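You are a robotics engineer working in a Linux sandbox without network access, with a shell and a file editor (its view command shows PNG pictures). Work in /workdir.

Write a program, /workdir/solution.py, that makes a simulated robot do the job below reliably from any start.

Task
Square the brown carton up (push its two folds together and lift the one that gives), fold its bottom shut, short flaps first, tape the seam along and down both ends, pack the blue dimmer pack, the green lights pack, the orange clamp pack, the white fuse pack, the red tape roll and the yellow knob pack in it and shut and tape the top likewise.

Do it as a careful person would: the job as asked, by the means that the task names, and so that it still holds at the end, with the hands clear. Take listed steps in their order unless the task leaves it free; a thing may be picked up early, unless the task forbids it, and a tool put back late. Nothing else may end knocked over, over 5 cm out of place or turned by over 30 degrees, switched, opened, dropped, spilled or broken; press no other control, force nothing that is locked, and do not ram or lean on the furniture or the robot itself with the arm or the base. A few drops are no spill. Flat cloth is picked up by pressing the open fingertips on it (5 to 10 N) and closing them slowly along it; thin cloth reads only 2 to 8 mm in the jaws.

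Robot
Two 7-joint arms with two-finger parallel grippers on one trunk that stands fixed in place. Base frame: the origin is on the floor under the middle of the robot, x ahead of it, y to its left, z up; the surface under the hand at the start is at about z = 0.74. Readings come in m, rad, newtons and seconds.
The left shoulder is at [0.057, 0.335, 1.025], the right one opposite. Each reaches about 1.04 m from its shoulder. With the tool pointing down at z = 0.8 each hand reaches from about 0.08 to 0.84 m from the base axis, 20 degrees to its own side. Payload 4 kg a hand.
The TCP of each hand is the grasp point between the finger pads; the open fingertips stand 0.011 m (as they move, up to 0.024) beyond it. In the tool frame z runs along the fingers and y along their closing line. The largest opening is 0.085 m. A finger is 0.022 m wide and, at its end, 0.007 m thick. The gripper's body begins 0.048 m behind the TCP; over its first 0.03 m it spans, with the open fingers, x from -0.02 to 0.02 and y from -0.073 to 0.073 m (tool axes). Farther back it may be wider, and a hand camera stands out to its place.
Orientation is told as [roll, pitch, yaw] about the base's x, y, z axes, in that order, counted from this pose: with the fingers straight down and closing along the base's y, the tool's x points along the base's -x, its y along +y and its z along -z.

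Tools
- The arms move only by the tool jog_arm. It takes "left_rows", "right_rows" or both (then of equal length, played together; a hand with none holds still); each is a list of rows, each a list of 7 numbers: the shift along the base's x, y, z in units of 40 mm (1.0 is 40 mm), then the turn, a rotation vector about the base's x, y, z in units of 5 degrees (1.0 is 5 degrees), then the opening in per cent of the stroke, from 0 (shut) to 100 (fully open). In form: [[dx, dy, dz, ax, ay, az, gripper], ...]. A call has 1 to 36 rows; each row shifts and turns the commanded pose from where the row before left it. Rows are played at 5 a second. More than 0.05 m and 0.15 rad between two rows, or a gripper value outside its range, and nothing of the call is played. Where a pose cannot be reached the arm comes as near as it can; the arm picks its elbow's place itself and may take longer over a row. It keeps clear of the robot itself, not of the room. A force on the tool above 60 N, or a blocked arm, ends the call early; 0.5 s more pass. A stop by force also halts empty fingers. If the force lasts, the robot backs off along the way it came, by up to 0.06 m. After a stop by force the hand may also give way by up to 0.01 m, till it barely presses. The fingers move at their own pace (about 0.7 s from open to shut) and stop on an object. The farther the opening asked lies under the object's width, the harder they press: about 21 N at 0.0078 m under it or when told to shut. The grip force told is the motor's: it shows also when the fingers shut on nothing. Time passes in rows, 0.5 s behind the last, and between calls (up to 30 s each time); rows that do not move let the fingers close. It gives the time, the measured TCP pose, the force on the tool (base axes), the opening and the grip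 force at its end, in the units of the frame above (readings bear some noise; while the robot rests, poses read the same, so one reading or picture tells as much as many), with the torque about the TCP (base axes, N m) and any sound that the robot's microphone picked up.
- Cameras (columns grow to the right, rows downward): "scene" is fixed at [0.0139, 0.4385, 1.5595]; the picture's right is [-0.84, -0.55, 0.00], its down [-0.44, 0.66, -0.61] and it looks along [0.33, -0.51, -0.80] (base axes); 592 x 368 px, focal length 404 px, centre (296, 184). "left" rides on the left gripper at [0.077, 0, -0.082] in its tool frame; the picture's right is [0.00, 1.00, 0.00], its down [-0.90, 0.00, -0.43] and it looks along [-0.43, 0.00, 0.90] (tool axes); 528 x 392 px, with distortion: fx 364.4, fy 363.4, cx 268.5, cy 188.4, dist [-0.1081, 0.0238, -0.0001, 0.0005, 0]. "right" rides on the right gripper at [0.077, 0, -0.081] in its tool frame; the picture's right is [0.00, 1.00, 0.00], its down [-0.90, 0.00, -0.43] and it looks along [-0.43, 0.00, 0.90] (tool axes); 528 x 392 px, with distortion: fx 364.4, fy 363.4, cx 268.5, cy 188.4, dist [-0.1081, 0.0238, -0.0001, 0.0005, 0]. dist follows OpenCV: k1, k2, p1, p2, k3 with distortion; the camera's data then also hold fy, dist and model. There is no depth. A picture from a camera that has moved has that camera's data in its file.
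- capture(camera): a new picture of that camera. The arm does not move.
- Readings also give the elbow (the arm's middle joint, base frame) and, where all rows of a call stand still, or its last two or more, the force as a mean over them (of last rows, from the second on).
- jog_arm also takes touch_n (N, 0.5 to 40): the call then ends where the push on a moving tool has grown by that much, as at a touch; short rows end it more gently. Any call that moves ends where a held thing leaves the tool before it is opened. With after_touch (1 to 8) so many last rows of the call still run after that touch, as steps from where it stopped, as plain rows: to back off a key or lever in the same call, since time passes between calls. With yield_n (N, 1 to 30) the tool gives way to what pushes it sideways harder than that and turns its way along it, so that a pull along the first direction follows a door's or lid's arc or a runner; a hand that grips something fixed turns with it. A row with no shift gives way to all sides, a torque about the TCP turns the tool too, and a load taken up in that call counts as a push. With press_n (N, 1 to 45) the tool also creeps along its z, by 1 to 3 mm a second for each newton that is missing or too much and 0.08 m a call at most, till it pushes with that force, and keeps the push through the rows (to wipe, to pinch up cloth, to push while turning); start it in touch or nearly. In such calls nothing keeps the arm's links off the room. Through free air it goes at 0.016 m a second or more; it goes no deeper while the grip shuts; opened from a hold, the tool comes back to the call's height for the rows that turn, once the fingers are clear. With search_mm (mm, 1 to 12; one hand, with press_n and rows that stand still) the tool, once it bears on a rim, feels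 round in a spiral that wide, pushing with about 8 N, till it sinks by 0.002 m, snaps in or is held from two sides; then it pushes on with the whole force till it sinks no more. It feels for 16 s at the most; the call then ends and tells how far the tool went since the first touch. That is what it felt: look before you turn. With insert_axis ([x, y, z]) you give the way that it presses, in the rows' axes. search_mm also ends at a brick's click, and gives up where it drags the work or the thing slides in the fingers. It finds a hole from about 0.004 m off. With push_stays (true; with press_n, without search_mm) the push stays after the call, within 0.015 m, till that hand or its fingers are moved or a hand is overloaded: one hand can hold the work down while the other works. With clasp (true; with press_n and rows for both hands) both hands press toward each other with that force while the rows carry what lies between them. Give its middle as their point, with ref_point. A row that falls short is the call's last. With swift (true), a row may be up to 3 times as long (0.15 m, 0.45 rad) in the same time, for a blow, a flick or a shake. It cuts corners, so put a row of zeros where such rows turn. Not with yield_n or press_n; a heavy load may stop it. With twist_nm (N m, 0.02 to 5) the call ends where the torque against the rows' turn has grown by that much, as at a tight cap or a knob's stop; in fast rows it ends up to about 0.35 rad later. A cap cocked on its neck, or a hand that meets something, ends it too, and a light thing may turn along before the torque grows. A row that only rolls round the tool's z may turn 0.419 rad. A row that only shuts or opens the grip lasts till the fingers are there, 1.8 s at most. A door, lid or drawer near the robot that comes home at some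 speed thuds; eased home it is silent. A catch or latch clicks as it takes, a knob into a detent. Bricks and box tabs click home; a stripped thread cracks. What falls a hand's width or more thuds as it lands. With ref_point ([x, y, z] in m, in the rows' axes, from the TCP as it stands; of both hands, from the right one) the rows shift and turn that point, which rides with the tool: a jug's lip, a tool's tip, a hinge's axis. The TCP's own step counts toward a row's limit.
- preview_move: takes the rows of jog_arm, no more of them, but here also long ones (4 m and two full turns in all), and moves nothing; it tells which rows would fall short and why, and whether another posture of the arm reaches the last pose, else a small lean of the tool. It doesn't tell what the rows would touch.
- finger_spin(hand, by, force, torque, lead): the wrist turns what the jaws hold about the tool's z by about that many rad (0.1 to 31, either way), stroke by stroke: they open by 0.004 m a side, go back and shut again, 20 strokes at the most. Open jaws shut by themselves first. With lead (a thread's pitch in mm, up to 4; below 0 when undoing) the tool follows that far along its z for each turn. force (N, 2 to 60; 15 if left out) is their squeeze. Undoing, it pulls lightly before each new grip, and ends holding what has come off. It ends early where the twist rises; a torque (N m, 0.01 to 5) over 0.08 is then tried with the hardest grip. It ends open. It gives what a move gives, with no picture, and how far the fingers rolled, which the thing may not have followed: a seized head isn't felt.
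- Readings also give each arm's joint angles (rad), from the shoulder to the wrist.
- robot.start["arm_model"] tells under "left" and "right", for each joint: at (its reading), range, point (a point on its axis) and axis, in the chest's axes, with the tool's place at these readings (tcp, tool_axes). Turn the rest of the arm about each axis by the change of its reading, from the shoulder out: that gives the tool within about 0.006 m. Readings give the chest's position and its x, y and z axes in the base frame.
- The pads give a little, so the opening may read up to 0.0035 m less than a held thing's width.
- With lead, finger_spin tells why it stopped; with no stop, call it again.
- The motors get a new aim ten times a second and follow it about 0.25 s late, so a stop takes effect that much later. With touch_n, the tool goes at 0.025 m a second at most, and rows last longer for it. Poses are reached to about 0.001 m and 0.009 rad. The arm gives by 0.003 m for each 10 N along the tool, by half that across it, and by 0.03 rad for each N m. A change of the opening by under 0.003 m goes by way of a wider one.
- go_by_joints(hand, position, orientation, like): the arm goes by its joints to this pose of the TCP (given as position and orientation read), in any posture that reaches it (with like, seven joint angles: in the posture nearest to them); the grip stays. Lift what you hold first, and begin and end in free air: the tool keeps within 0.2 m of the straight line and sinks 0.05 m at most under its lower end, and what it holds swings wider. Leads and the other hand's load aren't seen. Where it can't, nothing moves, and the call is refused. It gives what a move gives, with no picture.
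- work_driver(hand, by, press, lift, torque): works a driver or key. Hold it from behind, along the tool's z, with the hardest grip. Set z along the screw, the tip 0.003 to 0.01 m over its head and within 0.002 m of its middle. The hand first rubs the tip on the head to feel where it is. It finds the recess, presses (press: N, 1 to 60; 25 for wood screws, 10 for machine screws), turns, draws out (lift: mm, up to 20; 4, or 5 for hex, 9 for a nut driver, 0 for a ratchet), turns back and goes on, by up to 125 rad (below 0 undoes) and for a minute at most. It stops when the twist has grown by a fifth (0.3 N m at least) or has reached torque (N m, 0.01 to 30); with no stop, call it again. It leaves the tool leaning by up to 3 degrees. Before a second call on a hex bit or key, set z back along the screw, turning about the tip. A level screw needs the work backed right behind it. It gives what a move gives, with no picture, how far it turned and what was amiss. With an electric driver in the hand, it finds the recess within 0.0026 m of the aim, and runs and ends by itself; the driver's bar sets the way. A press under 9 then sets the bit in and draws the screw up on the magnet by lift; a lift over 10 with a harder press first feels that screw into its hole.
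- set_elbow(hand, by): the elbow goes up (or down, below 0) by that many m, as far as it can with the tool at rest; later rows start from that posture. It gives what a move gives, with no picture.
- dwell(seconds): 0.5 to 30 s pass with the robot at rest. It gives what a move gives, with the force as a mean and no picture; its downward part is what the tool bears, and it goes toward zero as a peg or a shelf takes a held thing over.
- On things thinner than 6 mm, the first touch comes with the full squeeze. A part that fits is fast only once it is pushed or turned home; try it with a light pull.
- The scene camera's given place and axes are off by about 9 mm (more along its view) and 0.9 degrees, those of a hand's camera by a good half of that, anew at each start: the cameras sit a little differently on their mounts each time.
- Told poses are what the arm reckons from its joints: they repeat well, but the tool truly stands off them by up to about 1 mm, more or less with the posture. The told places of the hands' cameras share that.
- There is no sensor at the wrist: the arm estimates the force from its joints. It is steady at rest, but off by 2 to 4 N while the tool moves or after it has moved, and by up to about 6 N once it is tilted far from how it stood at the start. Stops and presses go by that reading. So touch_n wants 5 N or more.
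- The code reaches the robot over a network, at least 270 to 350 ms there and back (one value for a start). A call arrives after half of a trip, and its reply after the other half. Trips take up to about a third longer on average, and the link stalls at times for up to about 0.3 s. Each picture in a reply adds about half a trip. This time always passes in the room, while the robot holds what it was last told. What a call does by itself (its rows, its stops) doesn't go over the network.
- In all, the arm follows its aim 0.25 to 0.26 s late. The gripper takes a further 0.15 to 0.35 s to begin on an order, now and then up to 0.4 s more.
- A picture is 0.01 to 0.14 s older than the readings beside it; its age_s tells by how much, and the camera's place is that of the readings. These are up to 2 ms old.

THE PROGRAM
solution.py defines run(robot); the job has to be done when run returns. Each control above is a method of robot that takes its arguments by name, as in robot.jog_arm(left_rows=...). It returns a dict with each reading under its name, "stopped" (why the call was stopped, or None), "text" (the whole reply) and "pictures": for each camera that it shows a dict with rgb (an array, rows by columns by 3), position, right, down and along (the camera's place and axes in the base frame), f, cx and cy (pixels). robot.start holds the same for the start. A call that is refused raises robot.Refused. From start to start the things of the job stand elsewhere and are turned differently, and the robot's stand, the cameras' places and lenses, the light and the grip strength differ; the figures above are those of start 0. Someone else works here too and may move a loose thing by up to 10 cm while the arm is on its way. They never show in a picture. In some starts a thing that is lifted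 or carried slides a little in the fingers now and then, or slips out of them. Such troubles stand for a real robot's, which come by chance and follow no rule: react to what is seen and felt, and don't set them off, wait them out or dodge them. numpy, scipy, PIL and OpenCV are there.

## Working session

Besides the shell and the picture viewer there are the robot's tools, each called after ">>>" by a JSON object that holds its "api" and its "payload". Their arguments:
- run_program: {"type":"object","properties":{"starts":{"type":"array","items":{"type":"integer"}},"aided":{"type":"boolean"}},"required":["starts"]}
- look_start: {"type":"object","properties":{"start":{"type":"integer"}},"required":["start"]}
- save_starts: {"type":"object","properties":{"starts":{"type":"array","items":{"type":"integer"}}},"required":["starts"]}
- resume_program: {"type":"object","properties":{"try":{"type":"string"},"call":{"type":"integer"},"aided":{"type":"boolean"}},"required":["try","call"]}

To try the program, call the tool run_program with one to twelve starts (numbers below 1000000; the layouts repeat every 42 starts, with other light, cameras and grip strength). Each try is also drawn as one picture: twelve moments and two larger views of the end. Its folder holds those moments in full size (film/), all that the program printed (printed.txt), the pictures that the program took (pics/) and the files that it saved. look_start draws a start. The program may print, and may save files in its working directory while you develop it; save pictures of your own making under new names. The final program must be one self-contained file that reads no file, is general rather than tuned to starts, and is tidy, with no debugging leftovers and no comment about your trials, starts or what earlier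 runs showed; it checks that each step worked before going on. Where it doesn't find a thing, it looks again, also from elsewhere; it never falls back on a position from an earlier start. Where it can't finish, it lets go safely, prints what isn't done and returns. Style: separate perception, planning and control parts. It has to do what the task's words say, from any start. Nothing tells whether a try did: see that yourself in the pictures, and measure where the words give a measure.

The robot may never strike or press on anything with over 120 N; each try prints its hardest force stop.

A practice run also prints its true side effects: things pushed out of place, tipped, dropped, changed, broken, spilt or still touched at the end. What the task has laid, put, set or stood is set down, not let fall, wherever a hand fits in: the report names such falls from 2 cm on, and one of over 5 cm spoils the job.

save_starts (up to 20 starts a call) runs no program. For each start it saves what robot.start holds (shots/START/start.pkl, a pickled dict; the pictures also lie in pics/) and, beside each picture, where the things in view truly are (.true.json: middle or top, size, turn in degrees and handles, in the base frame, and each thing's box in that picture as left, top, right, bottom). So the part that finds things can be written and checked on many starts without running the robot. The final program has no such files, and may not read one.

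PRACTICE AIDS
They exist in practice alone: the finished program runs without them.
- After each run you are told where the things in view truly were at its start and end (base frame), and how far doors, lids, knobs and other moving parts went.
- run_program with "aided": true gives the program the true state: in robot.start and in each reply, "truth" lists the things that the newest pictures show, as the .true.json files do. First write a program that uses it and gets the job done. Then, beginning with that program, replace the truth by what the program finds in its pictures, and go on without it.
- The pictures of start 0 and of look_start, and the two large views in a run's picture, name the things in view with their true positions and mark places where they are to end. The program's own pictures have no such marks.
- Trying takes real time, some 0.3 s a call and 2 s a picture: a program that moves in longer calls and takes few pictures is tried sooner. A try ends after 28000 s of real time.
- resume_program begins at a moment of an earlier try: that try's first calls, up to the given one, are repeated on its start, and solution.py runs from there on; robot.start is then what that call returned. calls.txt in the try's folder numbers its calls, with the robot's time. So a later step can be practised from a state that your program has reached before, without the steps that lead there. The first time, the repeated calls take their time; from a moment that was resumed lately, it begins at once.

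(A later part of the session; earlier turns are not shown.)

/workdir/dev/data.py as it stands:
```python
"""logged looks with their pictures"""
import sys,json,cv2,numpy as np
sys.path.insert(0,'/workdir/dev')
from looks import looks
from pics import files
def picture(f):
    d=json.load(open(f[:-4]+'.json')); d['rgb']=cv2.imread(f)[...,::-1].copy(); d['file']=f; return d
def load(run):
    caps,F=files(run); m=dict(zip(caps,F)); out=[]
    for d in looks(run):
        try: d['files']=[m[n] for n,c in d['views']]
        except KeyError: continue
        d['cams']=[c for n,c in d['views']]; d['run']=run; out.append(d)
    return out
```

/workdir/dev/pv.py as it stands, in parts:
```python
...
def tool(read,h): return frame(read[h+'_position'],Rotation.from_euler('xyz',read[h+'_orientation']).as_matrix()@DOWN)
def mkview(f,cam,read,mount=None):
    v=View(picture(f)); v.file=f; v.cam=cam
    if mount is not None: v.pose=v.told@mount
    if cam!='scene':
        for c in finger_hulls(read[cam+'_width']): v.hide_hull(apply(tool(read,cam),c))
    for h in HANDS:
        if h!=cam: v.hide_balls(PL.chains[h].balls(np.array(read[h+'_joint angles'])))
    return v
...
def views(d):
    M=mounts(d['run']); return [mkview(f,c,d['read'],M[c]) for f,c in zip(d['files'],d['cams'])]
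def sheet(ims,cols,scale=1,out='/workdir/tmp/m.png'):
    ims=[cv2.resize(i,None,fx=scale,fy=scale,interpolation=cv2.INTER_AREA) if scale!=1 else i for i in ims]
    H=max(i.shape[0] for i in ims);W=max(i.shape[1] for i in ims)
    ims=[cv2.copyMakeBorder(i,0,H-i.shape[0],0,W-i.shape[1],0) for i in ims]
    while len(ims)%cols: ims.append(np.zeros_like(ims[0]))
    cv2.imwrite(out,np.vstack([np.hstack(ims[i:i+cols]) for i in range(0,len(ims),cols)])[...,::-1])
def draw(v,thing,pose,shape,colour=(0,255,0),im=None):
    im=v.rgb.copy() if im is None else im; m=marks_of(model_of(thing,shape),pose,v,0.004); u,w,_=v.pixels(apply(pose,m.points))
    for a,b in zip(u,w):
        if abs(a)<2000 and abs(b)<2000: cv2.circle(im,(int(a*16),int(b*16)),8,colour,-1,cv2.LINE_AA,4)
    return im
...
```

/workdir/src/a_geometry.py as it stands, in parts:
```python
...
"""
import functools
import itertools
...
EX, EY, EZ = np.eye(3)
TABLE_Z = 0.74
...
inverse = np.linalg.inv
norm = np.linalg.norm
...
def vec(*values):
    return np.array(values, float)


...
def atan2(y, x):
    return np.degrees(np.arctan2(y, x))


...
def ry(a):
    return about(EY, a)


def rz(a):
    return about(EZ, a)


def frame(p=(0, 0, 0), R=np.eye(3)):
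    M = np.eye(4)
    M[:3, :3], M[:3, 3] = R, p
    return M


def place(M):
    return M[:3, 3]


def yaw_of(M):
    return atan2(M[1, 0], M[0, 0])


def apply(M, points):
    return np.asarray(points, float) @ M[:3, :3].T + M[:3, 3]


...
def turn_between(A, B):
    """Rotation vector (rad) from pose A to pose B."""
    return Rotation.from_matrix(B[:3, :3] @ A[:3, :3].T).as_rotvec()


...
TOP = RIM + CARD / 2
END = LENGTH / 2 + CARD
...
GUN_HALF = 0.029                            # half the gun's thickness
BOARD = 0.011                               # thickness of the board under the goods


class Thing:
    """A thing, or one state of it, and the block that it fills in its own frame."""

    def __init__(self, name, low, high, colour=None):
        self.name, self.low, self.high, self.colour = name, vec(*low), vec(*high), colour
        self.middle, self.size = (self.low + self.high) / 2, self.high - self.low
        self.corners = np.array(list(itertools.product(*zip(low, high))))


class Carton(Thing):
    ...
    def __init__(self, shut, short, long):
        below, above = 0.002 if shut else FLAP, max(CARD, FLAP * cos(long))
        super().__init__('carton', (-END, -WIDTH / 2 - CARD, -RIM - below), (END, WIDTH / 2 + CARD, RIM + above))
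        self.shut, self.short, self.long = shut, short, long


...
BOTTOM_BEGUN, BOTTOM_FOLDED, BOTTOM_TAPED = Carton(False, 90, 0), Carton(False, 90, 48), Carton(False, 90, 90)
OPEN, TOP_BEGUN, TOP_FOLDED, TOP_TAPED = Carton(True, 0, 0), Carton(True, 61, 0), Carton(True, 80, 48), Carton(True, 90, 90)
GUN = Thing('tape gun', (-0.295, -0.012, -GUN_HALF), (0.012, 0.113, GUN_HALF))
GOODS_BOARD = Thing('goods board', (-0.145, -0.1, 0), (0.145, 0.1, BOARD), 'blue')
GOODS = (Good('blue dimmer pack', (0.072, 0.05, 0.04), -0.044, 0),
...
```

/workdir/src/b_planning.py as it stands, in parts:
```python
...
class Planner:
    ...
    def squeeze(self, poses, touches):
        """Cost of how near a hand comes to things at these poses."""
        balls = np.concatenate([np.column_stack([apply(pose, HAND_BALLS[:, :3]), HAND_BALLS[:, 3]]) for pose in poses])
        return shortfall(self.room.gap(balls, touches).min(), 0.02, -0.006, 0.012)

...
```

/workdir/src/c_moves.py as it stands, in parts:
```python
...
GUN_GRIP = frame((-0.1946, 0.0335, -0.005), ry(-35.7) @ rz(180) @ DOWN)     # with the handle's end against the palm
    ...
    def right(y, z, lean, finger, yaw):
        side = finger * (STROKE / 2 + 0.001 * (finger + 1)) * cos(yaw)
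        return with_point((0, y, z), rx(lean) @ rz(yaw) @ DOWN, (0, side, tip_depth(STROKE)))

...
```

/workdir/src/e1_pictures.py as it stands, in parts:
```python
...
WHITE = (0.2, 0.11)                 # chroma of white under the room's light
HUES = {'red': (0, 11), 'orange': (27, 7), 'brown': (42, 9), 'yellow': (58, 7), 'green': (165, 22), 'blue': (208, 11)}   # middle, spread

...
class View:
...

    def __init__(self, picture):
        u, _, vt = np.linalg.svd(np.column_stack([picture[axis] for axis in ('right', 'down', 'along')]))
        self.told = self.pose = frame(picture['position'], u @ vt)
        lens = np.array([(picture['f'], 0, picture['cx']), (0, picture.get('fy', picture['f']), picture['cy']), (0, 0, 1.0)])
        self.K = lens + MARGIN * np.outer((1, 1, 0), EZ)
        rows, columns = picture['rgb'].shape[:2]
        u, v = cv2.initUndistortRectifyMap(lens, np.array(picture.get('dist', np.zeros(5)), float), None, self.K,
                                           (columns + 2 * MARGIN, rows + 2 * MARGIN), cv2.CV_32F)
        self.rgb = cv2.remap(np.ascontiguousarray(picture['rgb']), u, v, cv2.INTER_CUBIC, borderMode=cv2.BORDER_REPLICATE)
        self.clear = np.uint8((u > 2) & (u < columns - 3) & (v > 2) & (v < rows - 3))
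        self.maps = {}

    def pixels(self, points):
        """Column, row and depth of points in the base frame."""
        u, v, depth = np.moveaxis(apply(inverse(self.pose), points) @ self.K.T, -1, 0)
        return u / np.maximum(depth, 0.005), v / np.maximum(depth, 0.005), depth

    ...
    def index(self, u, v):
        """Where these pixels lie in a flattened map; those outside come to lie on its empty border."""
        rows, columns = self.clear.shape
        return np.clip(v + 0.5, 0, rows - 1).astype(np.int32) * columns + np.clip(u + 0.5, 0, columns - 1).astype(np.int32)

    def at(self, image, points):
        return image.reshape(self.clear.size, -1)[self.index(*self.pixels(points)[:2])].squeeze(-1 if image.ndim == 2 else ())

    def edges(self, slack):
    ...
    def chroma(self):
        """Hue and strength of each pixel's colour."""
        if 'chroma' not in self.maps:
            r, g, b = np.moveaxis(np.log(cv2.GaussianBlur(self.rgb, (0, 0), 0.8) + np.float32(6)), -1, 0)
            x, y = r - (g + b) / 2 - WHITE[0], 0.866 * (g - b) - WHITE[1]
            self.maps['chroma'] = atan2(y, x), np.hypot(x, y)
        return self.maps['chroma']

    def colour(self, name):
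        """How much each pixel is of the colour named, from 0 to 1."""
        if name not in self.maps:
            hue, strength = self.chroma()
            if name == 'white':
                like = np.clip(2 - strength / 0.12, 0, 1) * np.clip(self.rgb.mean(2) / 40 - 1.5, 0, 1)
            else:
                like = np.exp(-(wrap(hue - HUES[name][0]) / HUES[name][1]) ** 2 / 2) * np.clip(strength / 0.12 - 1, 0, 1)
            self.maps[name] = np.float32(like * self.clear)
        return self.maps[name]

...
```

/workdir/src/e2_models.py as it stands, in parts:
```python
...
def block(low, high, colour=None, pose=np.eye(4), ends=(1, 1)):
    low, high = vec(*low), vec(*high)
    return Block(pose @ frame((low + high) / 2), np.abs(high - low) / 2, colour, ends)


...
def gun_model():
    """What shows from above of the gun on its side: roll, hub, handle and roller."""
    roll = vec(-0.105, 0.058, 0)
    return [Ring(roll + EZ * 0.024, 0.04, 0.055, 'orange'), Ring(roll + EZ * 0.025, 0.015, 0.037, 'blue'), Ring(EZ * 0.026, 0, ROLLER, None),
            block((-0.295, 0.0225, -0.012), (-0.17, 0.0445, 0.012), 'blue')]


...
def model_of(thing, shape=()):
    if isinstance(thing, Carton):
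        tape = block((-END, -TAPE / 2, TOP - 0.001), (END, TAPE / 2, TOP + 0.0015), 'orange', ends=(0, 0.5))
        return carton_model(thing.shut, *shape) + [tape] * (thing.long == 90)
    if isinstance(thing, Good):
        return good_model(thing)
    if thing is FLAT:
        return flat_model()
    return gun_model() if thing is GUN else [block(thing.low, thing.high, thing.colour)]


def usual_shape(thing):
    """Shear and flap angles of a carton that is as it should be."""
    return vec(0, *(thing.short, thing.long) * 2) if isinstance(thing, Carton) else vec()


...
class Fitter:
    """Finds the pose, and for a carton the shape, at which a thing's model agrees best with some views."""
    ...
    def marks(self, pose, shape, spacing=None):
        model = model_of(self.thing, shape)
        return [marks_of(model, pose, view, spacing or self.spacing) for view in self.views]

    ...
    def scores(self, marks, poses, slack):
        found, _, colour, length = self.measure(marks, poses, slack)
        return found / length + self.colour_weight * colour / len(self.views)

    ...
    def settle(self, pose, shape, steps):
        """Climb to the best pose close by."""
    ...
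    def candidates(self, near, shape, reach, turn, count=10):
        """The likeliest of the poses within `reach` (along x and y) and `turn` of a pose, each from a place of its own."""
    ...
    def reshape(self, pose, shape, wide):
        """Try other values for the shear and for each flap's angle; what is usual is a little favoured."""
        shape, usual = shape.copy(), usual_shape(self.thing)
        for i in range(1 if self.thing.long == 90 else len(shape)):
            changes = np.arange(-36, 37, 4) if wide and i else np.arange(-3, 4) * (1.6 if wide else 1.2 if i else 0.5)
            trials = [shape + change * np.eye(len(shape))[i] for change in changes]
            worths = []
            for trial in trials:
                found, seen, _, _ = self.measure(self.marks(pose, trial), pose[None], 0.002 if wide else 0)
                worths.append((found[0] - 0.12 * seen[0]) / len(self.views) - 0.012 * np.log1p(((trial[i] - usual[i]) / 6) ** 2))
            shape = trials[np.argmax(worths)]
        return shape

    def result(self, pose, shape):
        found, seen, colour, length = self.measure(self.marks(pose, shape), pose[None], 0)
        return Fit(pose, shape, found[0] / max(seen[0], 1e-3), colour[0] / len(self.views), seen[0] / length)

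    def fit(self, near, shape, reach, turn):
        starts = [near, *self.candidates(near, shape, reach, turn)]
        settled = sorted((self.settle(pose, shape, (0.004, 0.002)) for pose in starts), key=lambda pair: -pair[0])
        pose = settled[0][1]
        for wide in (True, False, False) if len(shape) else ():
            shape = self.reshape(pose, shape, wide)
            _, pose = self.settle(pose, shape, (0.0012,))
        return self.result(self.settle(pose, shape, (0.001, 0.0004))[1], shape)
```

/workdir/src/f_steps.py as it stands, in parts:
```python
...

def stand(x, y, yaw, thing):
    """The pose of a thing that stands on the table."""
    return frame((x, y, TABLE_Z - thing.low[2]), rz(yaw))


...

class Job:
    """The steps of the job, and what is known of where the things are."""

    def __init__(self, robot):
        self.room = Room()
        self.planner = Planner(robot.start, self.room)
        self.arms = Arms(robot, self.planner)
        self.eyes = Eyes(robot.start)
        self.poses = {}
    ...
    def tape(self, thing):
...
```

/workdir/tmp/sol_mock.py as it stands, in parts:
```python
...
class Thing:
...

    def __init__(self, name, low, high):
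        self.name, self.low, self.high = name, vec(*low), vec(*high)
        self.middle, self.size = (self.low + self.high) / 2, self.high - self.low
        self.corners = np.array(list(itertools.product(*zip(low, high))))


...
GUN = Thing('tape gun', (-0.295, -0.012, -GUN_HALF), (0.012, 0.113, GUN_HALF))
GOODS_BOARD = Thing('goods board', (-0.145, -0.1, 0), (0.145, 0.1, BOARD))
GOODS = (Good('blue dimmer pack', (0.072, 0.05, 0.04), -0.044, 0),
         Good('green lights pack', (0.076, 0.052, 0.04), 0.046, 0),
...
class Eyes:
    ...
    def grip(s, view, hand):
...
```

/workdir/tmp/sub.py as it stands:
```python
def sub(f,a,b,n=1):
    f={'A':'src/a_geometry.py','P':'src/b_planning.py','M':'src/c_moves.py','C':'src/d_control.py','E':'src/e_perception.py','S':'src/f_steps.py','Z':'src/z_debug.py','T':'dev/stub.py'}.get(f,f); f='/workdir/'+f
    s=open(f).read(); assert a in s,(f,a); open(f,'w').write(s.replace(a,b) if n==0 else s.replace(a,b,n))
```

View /workdir/tmp/m.png

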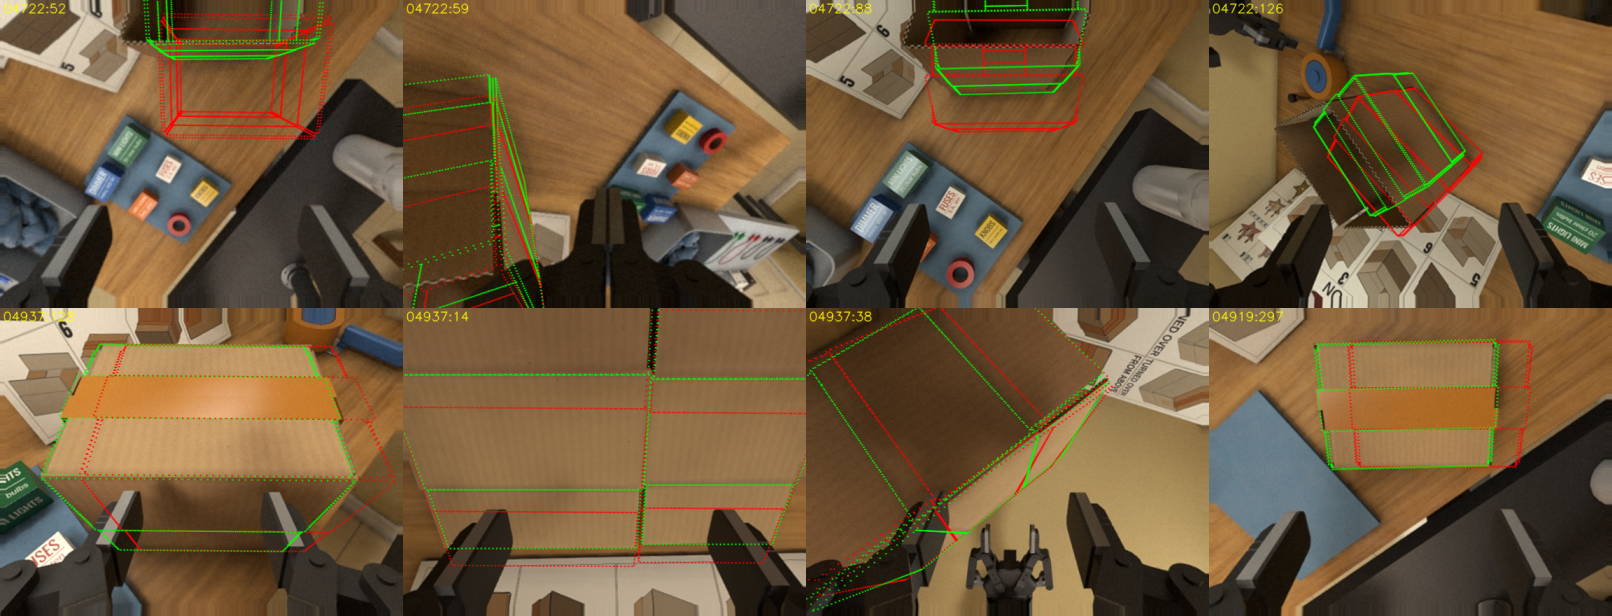

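```bash
cd /workdir; python3 - <<'E'
p='src/e1_pictures.py'; s=open(p).read()
s=s.replace('''        """Hue and strength of each pixel's colour."""''','''        """Each pixel's colour, apart from its brightness: how far toward red, and how far from blue toward green."""''')
s=s.replace('''            x, y = r - (g + b) / 2 - WHITE[0], 0.866 * (g - b) - WHITE[1]
            self.maps['chroma'] = atan2(y, x), np.hypot(x, y)
''','''            self.maps['chroma'] = r - (g + b) / 2 - WHITE[0], 0.866 * (g - b) - WHITE[1]
''')
s=s.replace('''            hue, strength = self.chroma()
''','''            x, y = self.chroma()
            hue, strength = atan2(y, x), np.hypot(x, y)
''')
s=s.replace('''        return image.reshape(self.clear.size, -1)[self.index(*self.pixels(points)[:2])].squeeze(-1 if image.ndim == 2 else ())
''','''        return image.ravel()[self.index(*self.pixels(points)[:2])]

    def halved(self):
        """The same at half the size, for things so near that their edges are soft."""
        view = copy.copy(self)
        view.rgb, view.K, view.maps = cv2.pyrDown(self.rgb), np.diag([0.5, 0.5, 1]) @ self.K, {}
        view.clear = np.ascontiguousarray(self.clear[::2, ::2])
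        view.clear[-1], view.clear[:, -1] = 0, 0
        return view
''')
s=s.replace("'brown': (42, 9), ","'wood': (41, 5), 'brown': (42, 9), ").replace("HUES = {'red': (0, 11), 'orange': (27, 7), 'wood': (41, 5), 'brown': (42, 9), 'yellow': (58, 7), 'green': (165, 22), 'blue': (208, 11)}   # middle, spread",
"HUES = {'red': (0, 11), 'orange': (27, 7), 'wood': (41, 5), 'brown': (42, 9),       # middle and spread\n        'yellow': (58, 7), 'green': (165, 22), 'blue': (208, 11)}")
open(p,'w').write(s)
E
sed -i 's/^import functools/import copy\nimport functools/' src/a_geometry.py
cat > tmp/p7.py <<'E'
exec(open('/workdir/dev/pv.py').read())
def border(views, places, along, inward):
    points=places[:,None,None]*inward+along+EZ*TABLE_Z; total=0
    for v in views:
        a,b=points+0.008*inward,points-0.008*inward
        total=total+((v.at(v.colour('wood'),a)-v.at(v.colour('wood'),b))*v.at(v.clear,a)*v.at(v.clear,b)).sum(1)
    total=ndimage.uniform_filter1d(total,7); i=total.argmax(); return places[i], total[i], total[np.abs(places-places[i])>0.03].max()
def table(V):
    x=border(V,np.arange(0.1,0.58,0.002),np.arange(-0.6,0.4,0.01)[:,None]*EY,EX)
    y=border(V,np.arange(-0.98,-0.6,0.002),(x[0]+np.arange(0.02,0.5,0.005))[:,None]*EX,EY)
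    return np.array([*x,*y]).round(3)
out=[]
for i in range(0,44,2):
    st=pickle.load(open(f'shots/{i}/start.pkl','rb')); V=[mkview(f'shots/{i}/pics/000_{c}.png',c,st) for c in ('left','right','scene')]
    T={t['name']:t for c in ('left','right','scene') for t in (lambda j:j if isinstance(j,list) else j['things'])(json.load(open(f'shots/{i}/pics/000_{c}.true.json')))}
    d=np.round((np.array(T['carton leaflet']['centre'][:2])-(0.66,-0.195))/0.05)*0.05; r=table(V); out.append('%d: %.0f %.0f/%.0f %.0f %.0f/%.0f'%(i,(r[0]-0.2-d[0])*1000,r[1],r[2],(r[3]+0.725-d[1])*1000,r[4],r[5]))
print(' | '.join(out))
for run in ('049_start19','049_start37','049_start26','047_start12'):
    L=load(run); print(run,table(views(L[0])),table([v for d in L if d['kind']=='find' and d['n']<130 for v in views(d)]))
# tape
for run in ('049_start19','049_start37','049_start26'):
  for d in load(run):
    if d['kind']=='tape':
        v=views(d)[0]; B=d['near']; B=Fitter(BOTTOM_TAPED if d['n']<200 else TOP_TAPED,[v]).fit(B,usual_shape(TOP_TAPED),(.01,.01),3); end=np.sign(apply(inverse(B.pose),place(v.pose))[0])
        path=[(x*end,0,TOP+0.001) for x in np.arange(-0.095,0.1,0.019)]+[(end*END,0,TOP-z) for z in np.arange(0.005,0.1,0.005)]
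        x=v.at(v.chroma()[0],apply(B.pose,np.array(path)[:,None]+np.array([-.05,-.04,-.012,0,.012,.04,.05])[:,None]*EY))
        print(d['n'],int(end),'%.2f'%B.edges,' '.join('%d'%(10*a) for a in np.median(x[:,2:5],1)-np.median(x[:,[0,1,5,6]],1)))
E
python3 tmp/p7.py
```

```text
Traceback (most recent call last):
  File "/workdir/tmp/p7.py", line 16, in <module>
    d=np.round((np.array(T['carton leaflet']['centre'][:2])-(0.66,-0.195))/0.05)*0.05; r=table(V); out.append('%d: %.0f %.0f/%.0f %.0f %.0f/%.0f'%(i,(r[0]-0.2-d[0])*1000,r[1],r[2],(r[3]+0.725-d[1])*1000,r[4],r[5]))
                         ~^^^^^^^^^^^^^^^^^^
KeyError: 'carton leaflet'
```

```bash
cd /workdir; sed -i "s/    d=np.round((np.array(T\['carton leaflet'\]/    if 'carton leaflet' not in T: continue\n&/" tmp/p7.py; python3 tmp/p7.py
```

```text
0: -34 43/34 -31 34/6 | 2: -8 3/3 163 0/0 | 6: 2 63/4 99 1/0 | 8: -12 53/14 -47 52/9 | 10: -8 39/24 3 52/3 | 14: -34 35/24 -11 44/21 | 16: -6 51/36 -5 41/10 | 18: -12 51/2 115 0/0 | 24: -34 15/10 215 16/3 | 30: -4 45/35 7 61/3 | 32: -42 44/40 3 42/10 | 34: 12 55/37 223 25/2 | 36: -4 60/11 119 1/0 | 38: -26 36/9 -33 25/14 | 42: -18 44/23 -11 11/7
049_start19 [ 0.186 42.682 19.973 -0.748 20.134  0.711] [  0.198 368.886 110.519  -0.744 100.707   3.605]
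049_start37 [ 0.248 62.779 18.021 -0.692 46.417 44.924] [  0.248 231.701  76.558  -0.692  53.473  35.955]
049_start26 [ 0.296 44.548 19.991 -0.696 67.98   4.752] [  0.298 155.908  89.809  -0.694  11.131   1.01 ]Traceback (most recent call last):
  File "/workdir/tmp/p7.py", line 20, in <module>
    L=load(run); print(run,table(views(L[0])),table([v for d in L if d['kind']=='find' and d['n']<130 for v in views(d)]))
                                              ~~~~~^^^^^^^^^^^^^^^^^^^^^^^^^^^^^^^^^^^^^^^^^^^^^^^^^^^^^^^^^^^^^^^^^^^^^^
  File "/workdir/tmp/p7.py", line 9, in table
    x=border(V,np.arange(0.1,0.58,0.002),np.arange(-0.6,0.4,0.01)[:,None]*EY,EX)
  File "/workdir/tmp/p7.py", line 7, in border
    total=ndimage.uniform_filter1d(total,7); i=total.argmax(); return places[i], total[i], total[np.abs(places-places[i])>0.03].max()
    axis = normalize_axis_index(axis, input.ndim)
    raise AxisError(msg)
numpy.exceptions.AxisError: axis -1 is out of bounds for array of dimension 0
```

```bash
cd /workdir; sed -i "s/,'047_start12'):/):/; s/for i in range(0,44,2)/for i in ()/" tmp/p7.py; python3 tmp/p7.py | tail -n +5
cat > tmp/p8.py <<'E'
exec(open('/workdir/dev/pv.py').read())
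ims=[]
for run in ('049_start19','049_start37','049_start26'):
  for d in [d for d in load(run) if d['kind']=='grip'][:4]:
    v=views(d)[0].halved(); H=tool(d['read'],'right'); G=H@inverse(GUN_GRIP); g=d['truth']['blue tape gun']
    c = apply(inverse(G), g['centre']); h = apply(inverse(G), g['handles'][0]); a = atan2(h[2] - c[2], c[0] - h[0]); m = (c + h) / 2
    T = inverse(frame([m[0], 0, m[2]], ry(a)) @ frame([0.1885, 0, 0])) @ GUN_GRIP
    F=Fitter(GUN,[v]); F.spacing=0.003; grip=GUN_GRIP
    for step in (0.003,0.001,0.0004):
        gs=np.array([frame(place(grip)+vec(x,y,z)*step,ry(t*step*500)@grip[:3,:3]) for x in range(-4,5) for y in(-1,0,1) for z in range(-4,5) for t in range(-4,5)])
        sc=F.scores(F.marks(H@inverse(grip),()),H@inverse(gs),step*.5); grip=gs[sc.argmax()]
    r=F.result(H@inverse(grip),())
    print(d['n'],place(grip)*1000,'%.1f'%np.degrees(np.arcsin(grip[0,2])),'true',place(T)*1000,'%.1f'%np.degrees(np.arcsin(T[0,2])),'e %.2f c %.2f s %.2f'%r[2:])
    v=views(d)[0]; ims.append(draw(v,GUN,H@inverse(grip),(),im=draw(v,GUN,H@inverse(T),(),(255,0,0))))
sheet([ims[i] for i in(0,5,9)],3,1)
E
python3 tmp/p8.py
```

```text
124 1 0.41 5 5 5 5 5 5 5 5 5 5 5 5 4 4 4 4 4 4 4 4 4 4 2 0 0 0 0 0 0 0
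128 -1 0.19 4 4 4 4 4 4 3 3 2 1 0 3 3 3 3 3 2 2 2 3 3 1 0 0 0 0 0 0 0 0
299 1 0.44 3 4 5 5 5 5 5 5 5 5 5 5 4 4 4 4 4 4 4 4 5 5 5 5 5 5 5 5 5 5
301 -1 0.22 4 4 4 4 4 3 3 3 2 1 0 3 3 4 3 3 3 3 4 4 4 4 4 4 4 4 3 3 3 4
117 1 0.43 4 4 5 5 5 5 5 5 5 5 5 5 4 4 4 4 4 4 4 4 4 4 2 0 0 0 0 0 0 0
119 -1 0.32 4 4 4 4 4 4 4 4 3 3 1 3 4 4 3 4 4 4 4 3 4 4 1 0 0 0 0 0 0 0
276 1 0.43 4 5 5 5 5 5 5 5 5 5 5 5 5 4 5 4 5 4 4 5 5 5 5 5 5 5 4 5 5 5
278 -1 0.37 5 5 5 5 4 4 4 3 3 2 1 6 4 4 3 4 4 4 4 3 4 4 4 4 4 4 3 4 4 3
131 1 0.47 3 4 4 4 4 4 5 5 5 5 5 5 4 5 4 5 4 5 5 5 5 5 3 0 0 0 0 0 0 0
133 -1 0.44 5 4 4 4 3 3 2 1 0 0 0 0 3 3 3 3 3 3 3 3 3 2 2 0 0 0 0 0 0 0
90 [-189.8   29.9   -5.8] 34.6 true [-194.314   33.5     -5.004] 36.6 e 0.34 c 0.19 s 0.30
97 [-188.2   29.9   -8.8] 38.1 true [-194.943   33.5     -5.301] 36.5 e 0.39 c 0.10 s 0.26
108 [-195.6   29.1    9.8] 28.9 true [-194.175   33.5     -4.965] 35.8 e 0.23 c 0.16 s 0.23
117 [-192.4   30.9   -1.2] 30.0 true [-195.241   33.5     -5.892] 34.9 e 0.32 c 0.19 s 0.28
83 [-195.2   31.9   -4.2] 36.1 true [-194.341   33.5     -5.48 ] 36.7 e 0.33 c 0.18 s 0.28
90 [-191.4   31.9   -9.6] 42.0 true [-193.911   33.5     -5.105] 37.2 e 0.35 c 0.10 s 0.27
101 [-201.    31.9   10.4] 28.6 true [-194.337   33.5     -5.156] 36.8 e 0.30 c 0.18 s 0.21
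110 [-198.    36.1   -4.6] 30.9 true [-194.615   33.5     -6.7  ] 35.7 e 0.36 c 0.17 s 0.25
94 [-200.    29.1    3.2] 33.8 true [-195.825   33.5     -4.157] 38.7 e 0.41 c 0.20 s 0.33
101 [-198.6   29.5    1. ] 35.5 true [-195.81    33.5     -3.951] 37.9 e 0.43 c 0.13 s 0.31
113 [-203.6   29.5   11.4] 35.8 true [-195.944   33.5     -4.497] 37.1 e 0.30 c 0.20 s 0.26
124 [-200.    30.5    0.2] 33.9 true [-197.208   33.5     -4.087] 36.9 e 0.42 c 0.20 s 0.29
```

View /workdir/tmp/m.png

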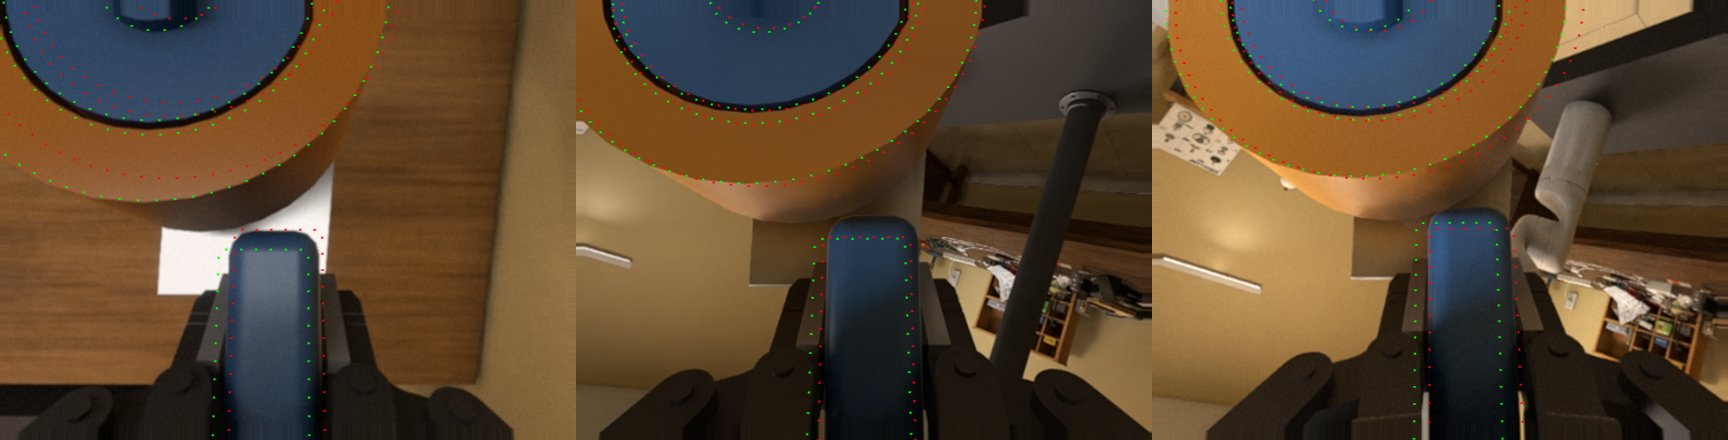

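```bash
cd /workdir; cat tmp/sub.py; cat dev/mock.py | head -50; cat dry.sh; python3 - <<'E'
p='src/e2_models.py'; s=open(p).read()
s=s.replace('''    return gun_model() if thing is GUN else [block(thing.low, thing.high, thing.colour)]
''','''    if thing is LEAFLET:
        return [block((0, thing.low[1], 0), (0.003, thing.high[1], 0.328), 'white', frame(R=ry(LEAN)))]
    return gun_model() if thing is GUN else [block(thing.low, thing.high, 'blue')]
''')
s=s.replace('''            changes = np.arange(-36, 37, 4) if wide and i else np.arange(-3, 4) * (1.6 if wide else 1.2 if i else 0.5)
            trials = [shape + change * np.eye(len(shape))[i] for change in changes]
''','''            values = np.arange(-24, 109, 4) if wide and i else shape[i] + np.arange(-3, 4) * (1.6 if wide else 1.2 if i else 0.5)
            trials = [np.r_[shape[:i], value, shape[i + 1:]] for value in values]
''')
s=s.replace("        shape, usual = shape.copy(), usual_shape(self.thing)\n","        usual = usual_shape(self.thing)\n")
s=s.replace('''    def fit(self, near, shape, reach, turn):
        starts = [near, *self.candidates(near, shape, reach, turn)]
        settled = sorted((self.settle(pose, shape, (0.004, 0.002)) for pose in starts), key=lambda pair: -pair[0])
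        pose = settled[0][1]
        for wide in (True, False, False) if len(shape) else ():
            shape = self.reshape(pose, shape, wide)
            _, pose = self.settle(pose, shape, (0.0012,))
        return self.result(self.settle(pose, shape, (0.001, 0.0004))[1], shape)
''','''    def best_pose(self, near, shape, reach, turn, favour=0.01):
        """The best pose far and wide; it has to beat the best one close by with `favour` to spare."""
        scores, poses = zip(*(self.settle(pose, shape, (0.004, 0.002)) for pose in (near, *self.candidates(near, shape, reach, turn))))
        return poses[np.argmax(np.r_[scores[0] + favour, scores[1:]])]

    def finish(self, pose, shape, reshaping=True):
        for wide in (True, False, False) if len(shape) and reshaping else ():
            shape = self.reshape(pose, shape, wide)
            _, pose = self.settle(pose, shape, (0.0012,))
        return self.result(self.settle(pose, shape, (0.001, 0.0004))[1], shape)
''')
open(p,'w').write(s)
p='src/a_geometry.py'; s=open(p).read()
s=s.replace('''    def __init__(self, name, low, high, colour=None):
        self.name, self.low, self.high, self.colour = name, vec(*low), vec(*high), colour''','''    def __init__(self, name, low, high):
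        self.name, self.low, self.high = name, vec(*low), vec(*high)''')
s=s.replace("(0.145, 0.1, BOARD), 'blue')","(0.145, 0.1, BOARD))\nLEAFLET = Thing('leaflet', (0, -0.21, 0), (0.193, 0.21, 0.265))")
s=s.replace("BOARD = 0.011                               # thickness of the board under the goods\n","BOARD = 0.011                               # thickness of the board under the goods\nLEAN = 36                                   # of the leaflet, which stands behind the carton\n")
s+='''

def stand(x, y, yaw, thing, level=TABLE_Z):
    """The pose of a thing that stands on the table."""
    return frame((x, y, level - thing.low[2]), rz(yaw))


def offset(A, B, reach=0.12):
    """How far a thing's points, up to `reach` from its middle, lie apart at two poses."""
    return norm(place(A) - place(B)) + reach * norm(turn_between(A, B))


def outside(thing, pose, point):
    """How far a point lies outside a thing."""
    return norm(np.maximum(np.abs(apply(inverse(pose), point) - thing.middle) - thing.size / 2, 0))
'''
open(p,'w').write(s)
p='src/f_steps.py'; s=open(p).read()
s=s[:s.index('def stand(')]+s[s.index('class Job:'):]
open(p,'w').write(s)
E
cat > src/e3_seeing.py <<'E'


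# ---------------------------------------------------------------- perception: what the views tell

def wood_border(views, places, along, inward):
    """Among the places, the one where wood begins: on the lines `along`, going `inward`."""
    points, step, contrast = places[:, None, None] * inward + along + EZ * TABLE_Z, 0.008 * inward, 0
    for view in views:
        (inner, clear_inner), (outer, clear_outer) = ((view.at(view.colour('wood'), p), view.at(view.clear, p))
                                                      for p in (points + step, points - step))
        contrast = contrast + ((inner - outer) * clear_inner * clear_outer).sum(1)
    contrast = ndimage.uniform_filter1d(contrast, 7)
    return places[contrast.argmax()] if contrast.max() > 15 else None


def table_front(views):
    return wood_border(views, np.arange(0.1, 0.58, 0.002), np.arange(-0.6, 0.4, 0.01)[:, None] * EY, EX)


def table_end(views, front):
    """Where the table meets the wall on the robot's right."""
    return wood_border(views, np.arange(-0.98, -0.62, 0.002), np.arange(front + 0.02, front + 0.5, 0.005)[:, None] * EX, EY)


def likely(thing, fit):
    """Whether enough of the model's edges and colour was found."""
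    return fit.edges > (0.15 if thing.name == 'carton' else 0.25) and fit.colour > 0.4 * fit.seen and fit.seen > 0.25


def locate(thing, views, near, reach, turn):
    """Find a thing within `reach` (along x and y) and `turn` of a pose; a good may stand on its board or on the table."""
    fitter, shape = Fitter(thing, views), usual_shape(thing)
    levels = [stand(*place(near)[:2], yaw_of(near), thing, TABLE_Z + z) for z in (BOARD, 0)] if isinstance(thing, Good) else [near]
    fits = [fitter.finish(fitter.best_pose(level, shape, reach, turn), shape) for level in levels]
    fit = max(fits, key=lambda fit: fit.edges * fit.seen + fitter.colour_weight * fit.colour)
    return fit if likely(thing, fit) else None


def moved_by(thing, views, pose, shape):
    """How far, by views from close by, a thing seems to be from a pose."""
    fitter = Fitter(thing, [view.halved() for view in views] if thing.name == 'carton' else views)
    fit = fitter.finish(fitter.best_pose(pose, shape, (0.11, 0.11), 15, favour=0.03), shape, reshaping=False)
    return offset(fit.pose, pose, 0 if 'roll' in thing.name else thing.size.max() / 2) if likely(thing, fit) else np.inf


def in_hand(thing, view, tool, grip):
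    """How a held thing sits in the fingers, between which it may have slid and turned: the hand's pose in its frame."""
    fitter = Fitter(thing, [view.halved()])
    fitter.spacing = 0.003
    stiffness = vec(0.15, 8, 1.5 if thing is GUN else 0.15, 0.15)
    best = np.zeros(4)          # shifts along the thing's axes and a turn about its y, in 4 mm and 2 degrees

    def grips(slips):
        poses = np.tile(grip, (len(slips), 1, 1))
        poses[:, :3, :3] = Rotation.from_rotvec(np.radians(2 * slips[:, 3:]) * EY).as_matrix() @ grip[:3, :3]
        poses[:, :3, 3] += 0.004 * slips[:, :3]
        return poses

    for step, count in ((1, 6), (0.35, 3), (0.12, 3)):
        grid = np.arange(-count, count + 1) * step
        slips = best + np.array(list(itertools.product(grid, (-0.4 * step, 0, 0.4 * step), grid, grid)))
        scores = fitter.scores(fitter.marks(tool @ inverse(grips(best[None])[0]), ()), tool @ inverse(grips(slips)), 0.002 * step)
        best = slips[np.argmax(scores - 0.01 * np.log1p(slips ** 2 @ stiffness))]
    grip = grips(best[None])[0]
    return grip if fitter.result(tool @ inverse(grip), ()).edges > 0.2 else None


def taped(view, box, path):
    """At which points of a path round the carton the tape is seen: it is redder than the card beside it."""
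    points = apply(box, np.asarray(path)[:, None] + vec(-0.05, -0.04, 0.04, 0.05, -0.01, 0, 0.01)[:, None] * EY)
    red = view.at(view.chroma()[0], points)
    return (np.median(red[:, 4:], 1) - np.median(red[:, :4], 1) > 0.13) & view.at(view.clear, points).all(1)


def seam_taped(view, box):
    """The share of the seam that is under tape."""
    return taped(view, box, [(x, 0, TOP + 0.001) for x in np.linspace(-0.085, 0.085, 18)]).mean()


def leg_length(view, box, end):
    """How far the tape runs down one end."""
    depths = np.arange(0.014, 0.09, 0.002)
    return depths[np.argmin(np.r_[taped(view, box, [(end * END, 0, TOP - z) for z in depths[:-1]]), False])]
E
sed -i 's/    def __init__(self, picture):/    def __init__(self, picture, mount):/; s/        self.told = self.pose = frame(picture\[.position.\], u @ vt)/        self.told = frame(picture['"'"'position'"'"'], u @ vt)\n        self.pose = self.told @ mount/' src/e1_pictures.py; grep -n "self.told\|mount)" src/e1_pictures.py | head
```

```text
def sub(f,a,b,n=1):
    f={'A':'src/a_geometry.py','P':'src/b_planning.py','M':'src/c_moves.py','C':'src/d_control.py','E':'src/e_perception.py','S':'src/f_steps.py','Z':'src/z_debug.py','T':'dev/stub.py'}.get(f,f); f='/workdir/'+f
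    s=open(f).read(); assert a in s,(f,a); open(f,'w').write(s.replace(a,b) if n==0 else s.replace(a,b,n))
"""Kinematics-only stand-in for the robot: checks that plans exist and rows are legal."""
import os,sys,pickle,json,numpy as np
from scipy.spatial.transform import Rotation as Rot
sys.path.insert(0,'/workdir/dev'); from layouts import things
class Refused(Exception): pass
class Mock:
    offline=True; Refused=Refused
    def __init__(s,S,n):
        s.S=S; s.start=pickle.load(open(f'/workdir/shots/{n}/start.pkl','rb'))
        s.start['truth']=things(n)
        s.k={h:S['Chain'](s.start['arm_model'][h],np.array(s.start['chest position'])) for h in S['HANDS']}
        s.q={h:np.array(s.start[h+'_joint angles']) for h in s.k}; s.t=0; s.w={h:0.085 for h in s.k}
        s.cmd={h:s.pose(h) for h in s.k}
    def pose(s,h):
        p,R,_,_=s.k[h].forward(s.q[h][None]); return s.S['frame'](p[0],R[0])
    def reply(s):
        r=dict(stopped=None,text='t:',t=s.t,pictures={c:None for c in ('left','right','scene')})
        for h in s.k:
            M=s.pose(h); r[h+'_position']=M[:3,3].tolist(); r[h+'_orientation']=Rot.from_matrix(M[:3,:3]@s.S['DOWN']).as_euler('xyz').tolist()
            r[h+'_joint angles']=s.q[h].tolist(); r[h+'_ft_force']=[0,0,0]; r[h+'_wrist_torque']=[0,0,0]; r[h+'_width']=s.w[h]; r[h+'_grasp_force']=0
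        return r
    def jog_arm(s,left_rows=None,right_rows=None,**k):
        n=0
        for h,rows in (('left',left_rows),('right',right_rows)):
            worst=0;mg=9
            for r in rows or ():
                d=np.array(r[:3])*0.04; a=np.radians(r[3:6])*5
                assert np.linalg.norm(d)<=0.0501 and np.linalg.norm(a)<=0.1501,r
                s.cmd[h]=s.S['frame'](s.cmd[h][:3,3]+d,Rot.from_rotvec(a).as_matrix()@s.cmd[h][:3,:3])
                c,m=s.k[h].track(s.q[h][None],[s.cmd[h]]); s.q[h]=c[0,0]; worst=max(worst,m[0]); mg=min(mg,s.k[h].margin(s.q[h])); s.w[h]=r[6]*0.00085
            if worst>0.02 or mg<0.03: print('  MOCK',h,'miss %.3f margin %.2f'%(worst,mg))
            n=max(n,len(rows or ()))
        s.t+=n*0.2+0.9; return s.reply()
    def go_by_joints(s,hand,position,orientation,like):
        s.q[hand]=np.array(like); s.cmd[hand]=s.S['frame'](position,Rot.from_euler('xyz',orientation).as_matrix()@s.S['DOWN']); s.t+=3.2; return s.reply()
    def capture(s,camera): s.t+=0.5; return s.reply()
    def dwell(s,seconds): s.t+=seconds; return s.reply()
    def set_elbow(s,hand,by):
        c,r=s.k[hand].elbow_choices(s.q[hand][None],s.cmd[hand]); s.q[hand]=c[0,np.abs(r[0]-by).argmin()]; s.t+=3; return s.reply()
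if __name__=='__main__':
    for n in sys.argv[1:]:
        S={}; exec(compile(open(os.environ.get('SOL','/workdir/solution.py')).read(),'solution.py','exec'),S); print('=====',n); S['run'](Mock(S,int(n)))
#!/bin/bash
cd /workdir/tmp/w; OMP_NUM_THREADS=1 OPENBLAS_NUM_THREADS=1 python3 -u ../../dev/mock.py "$@" | cut -c1-${W:-200} | grep -v "\] lag\|\] push\|\] 0$\|\] \[\]"
32:    def __init__(self, picture, mount):
34:        self.told = frame(picture['position'], u @ vt)
35:        self.pose = self.told @ mount
```

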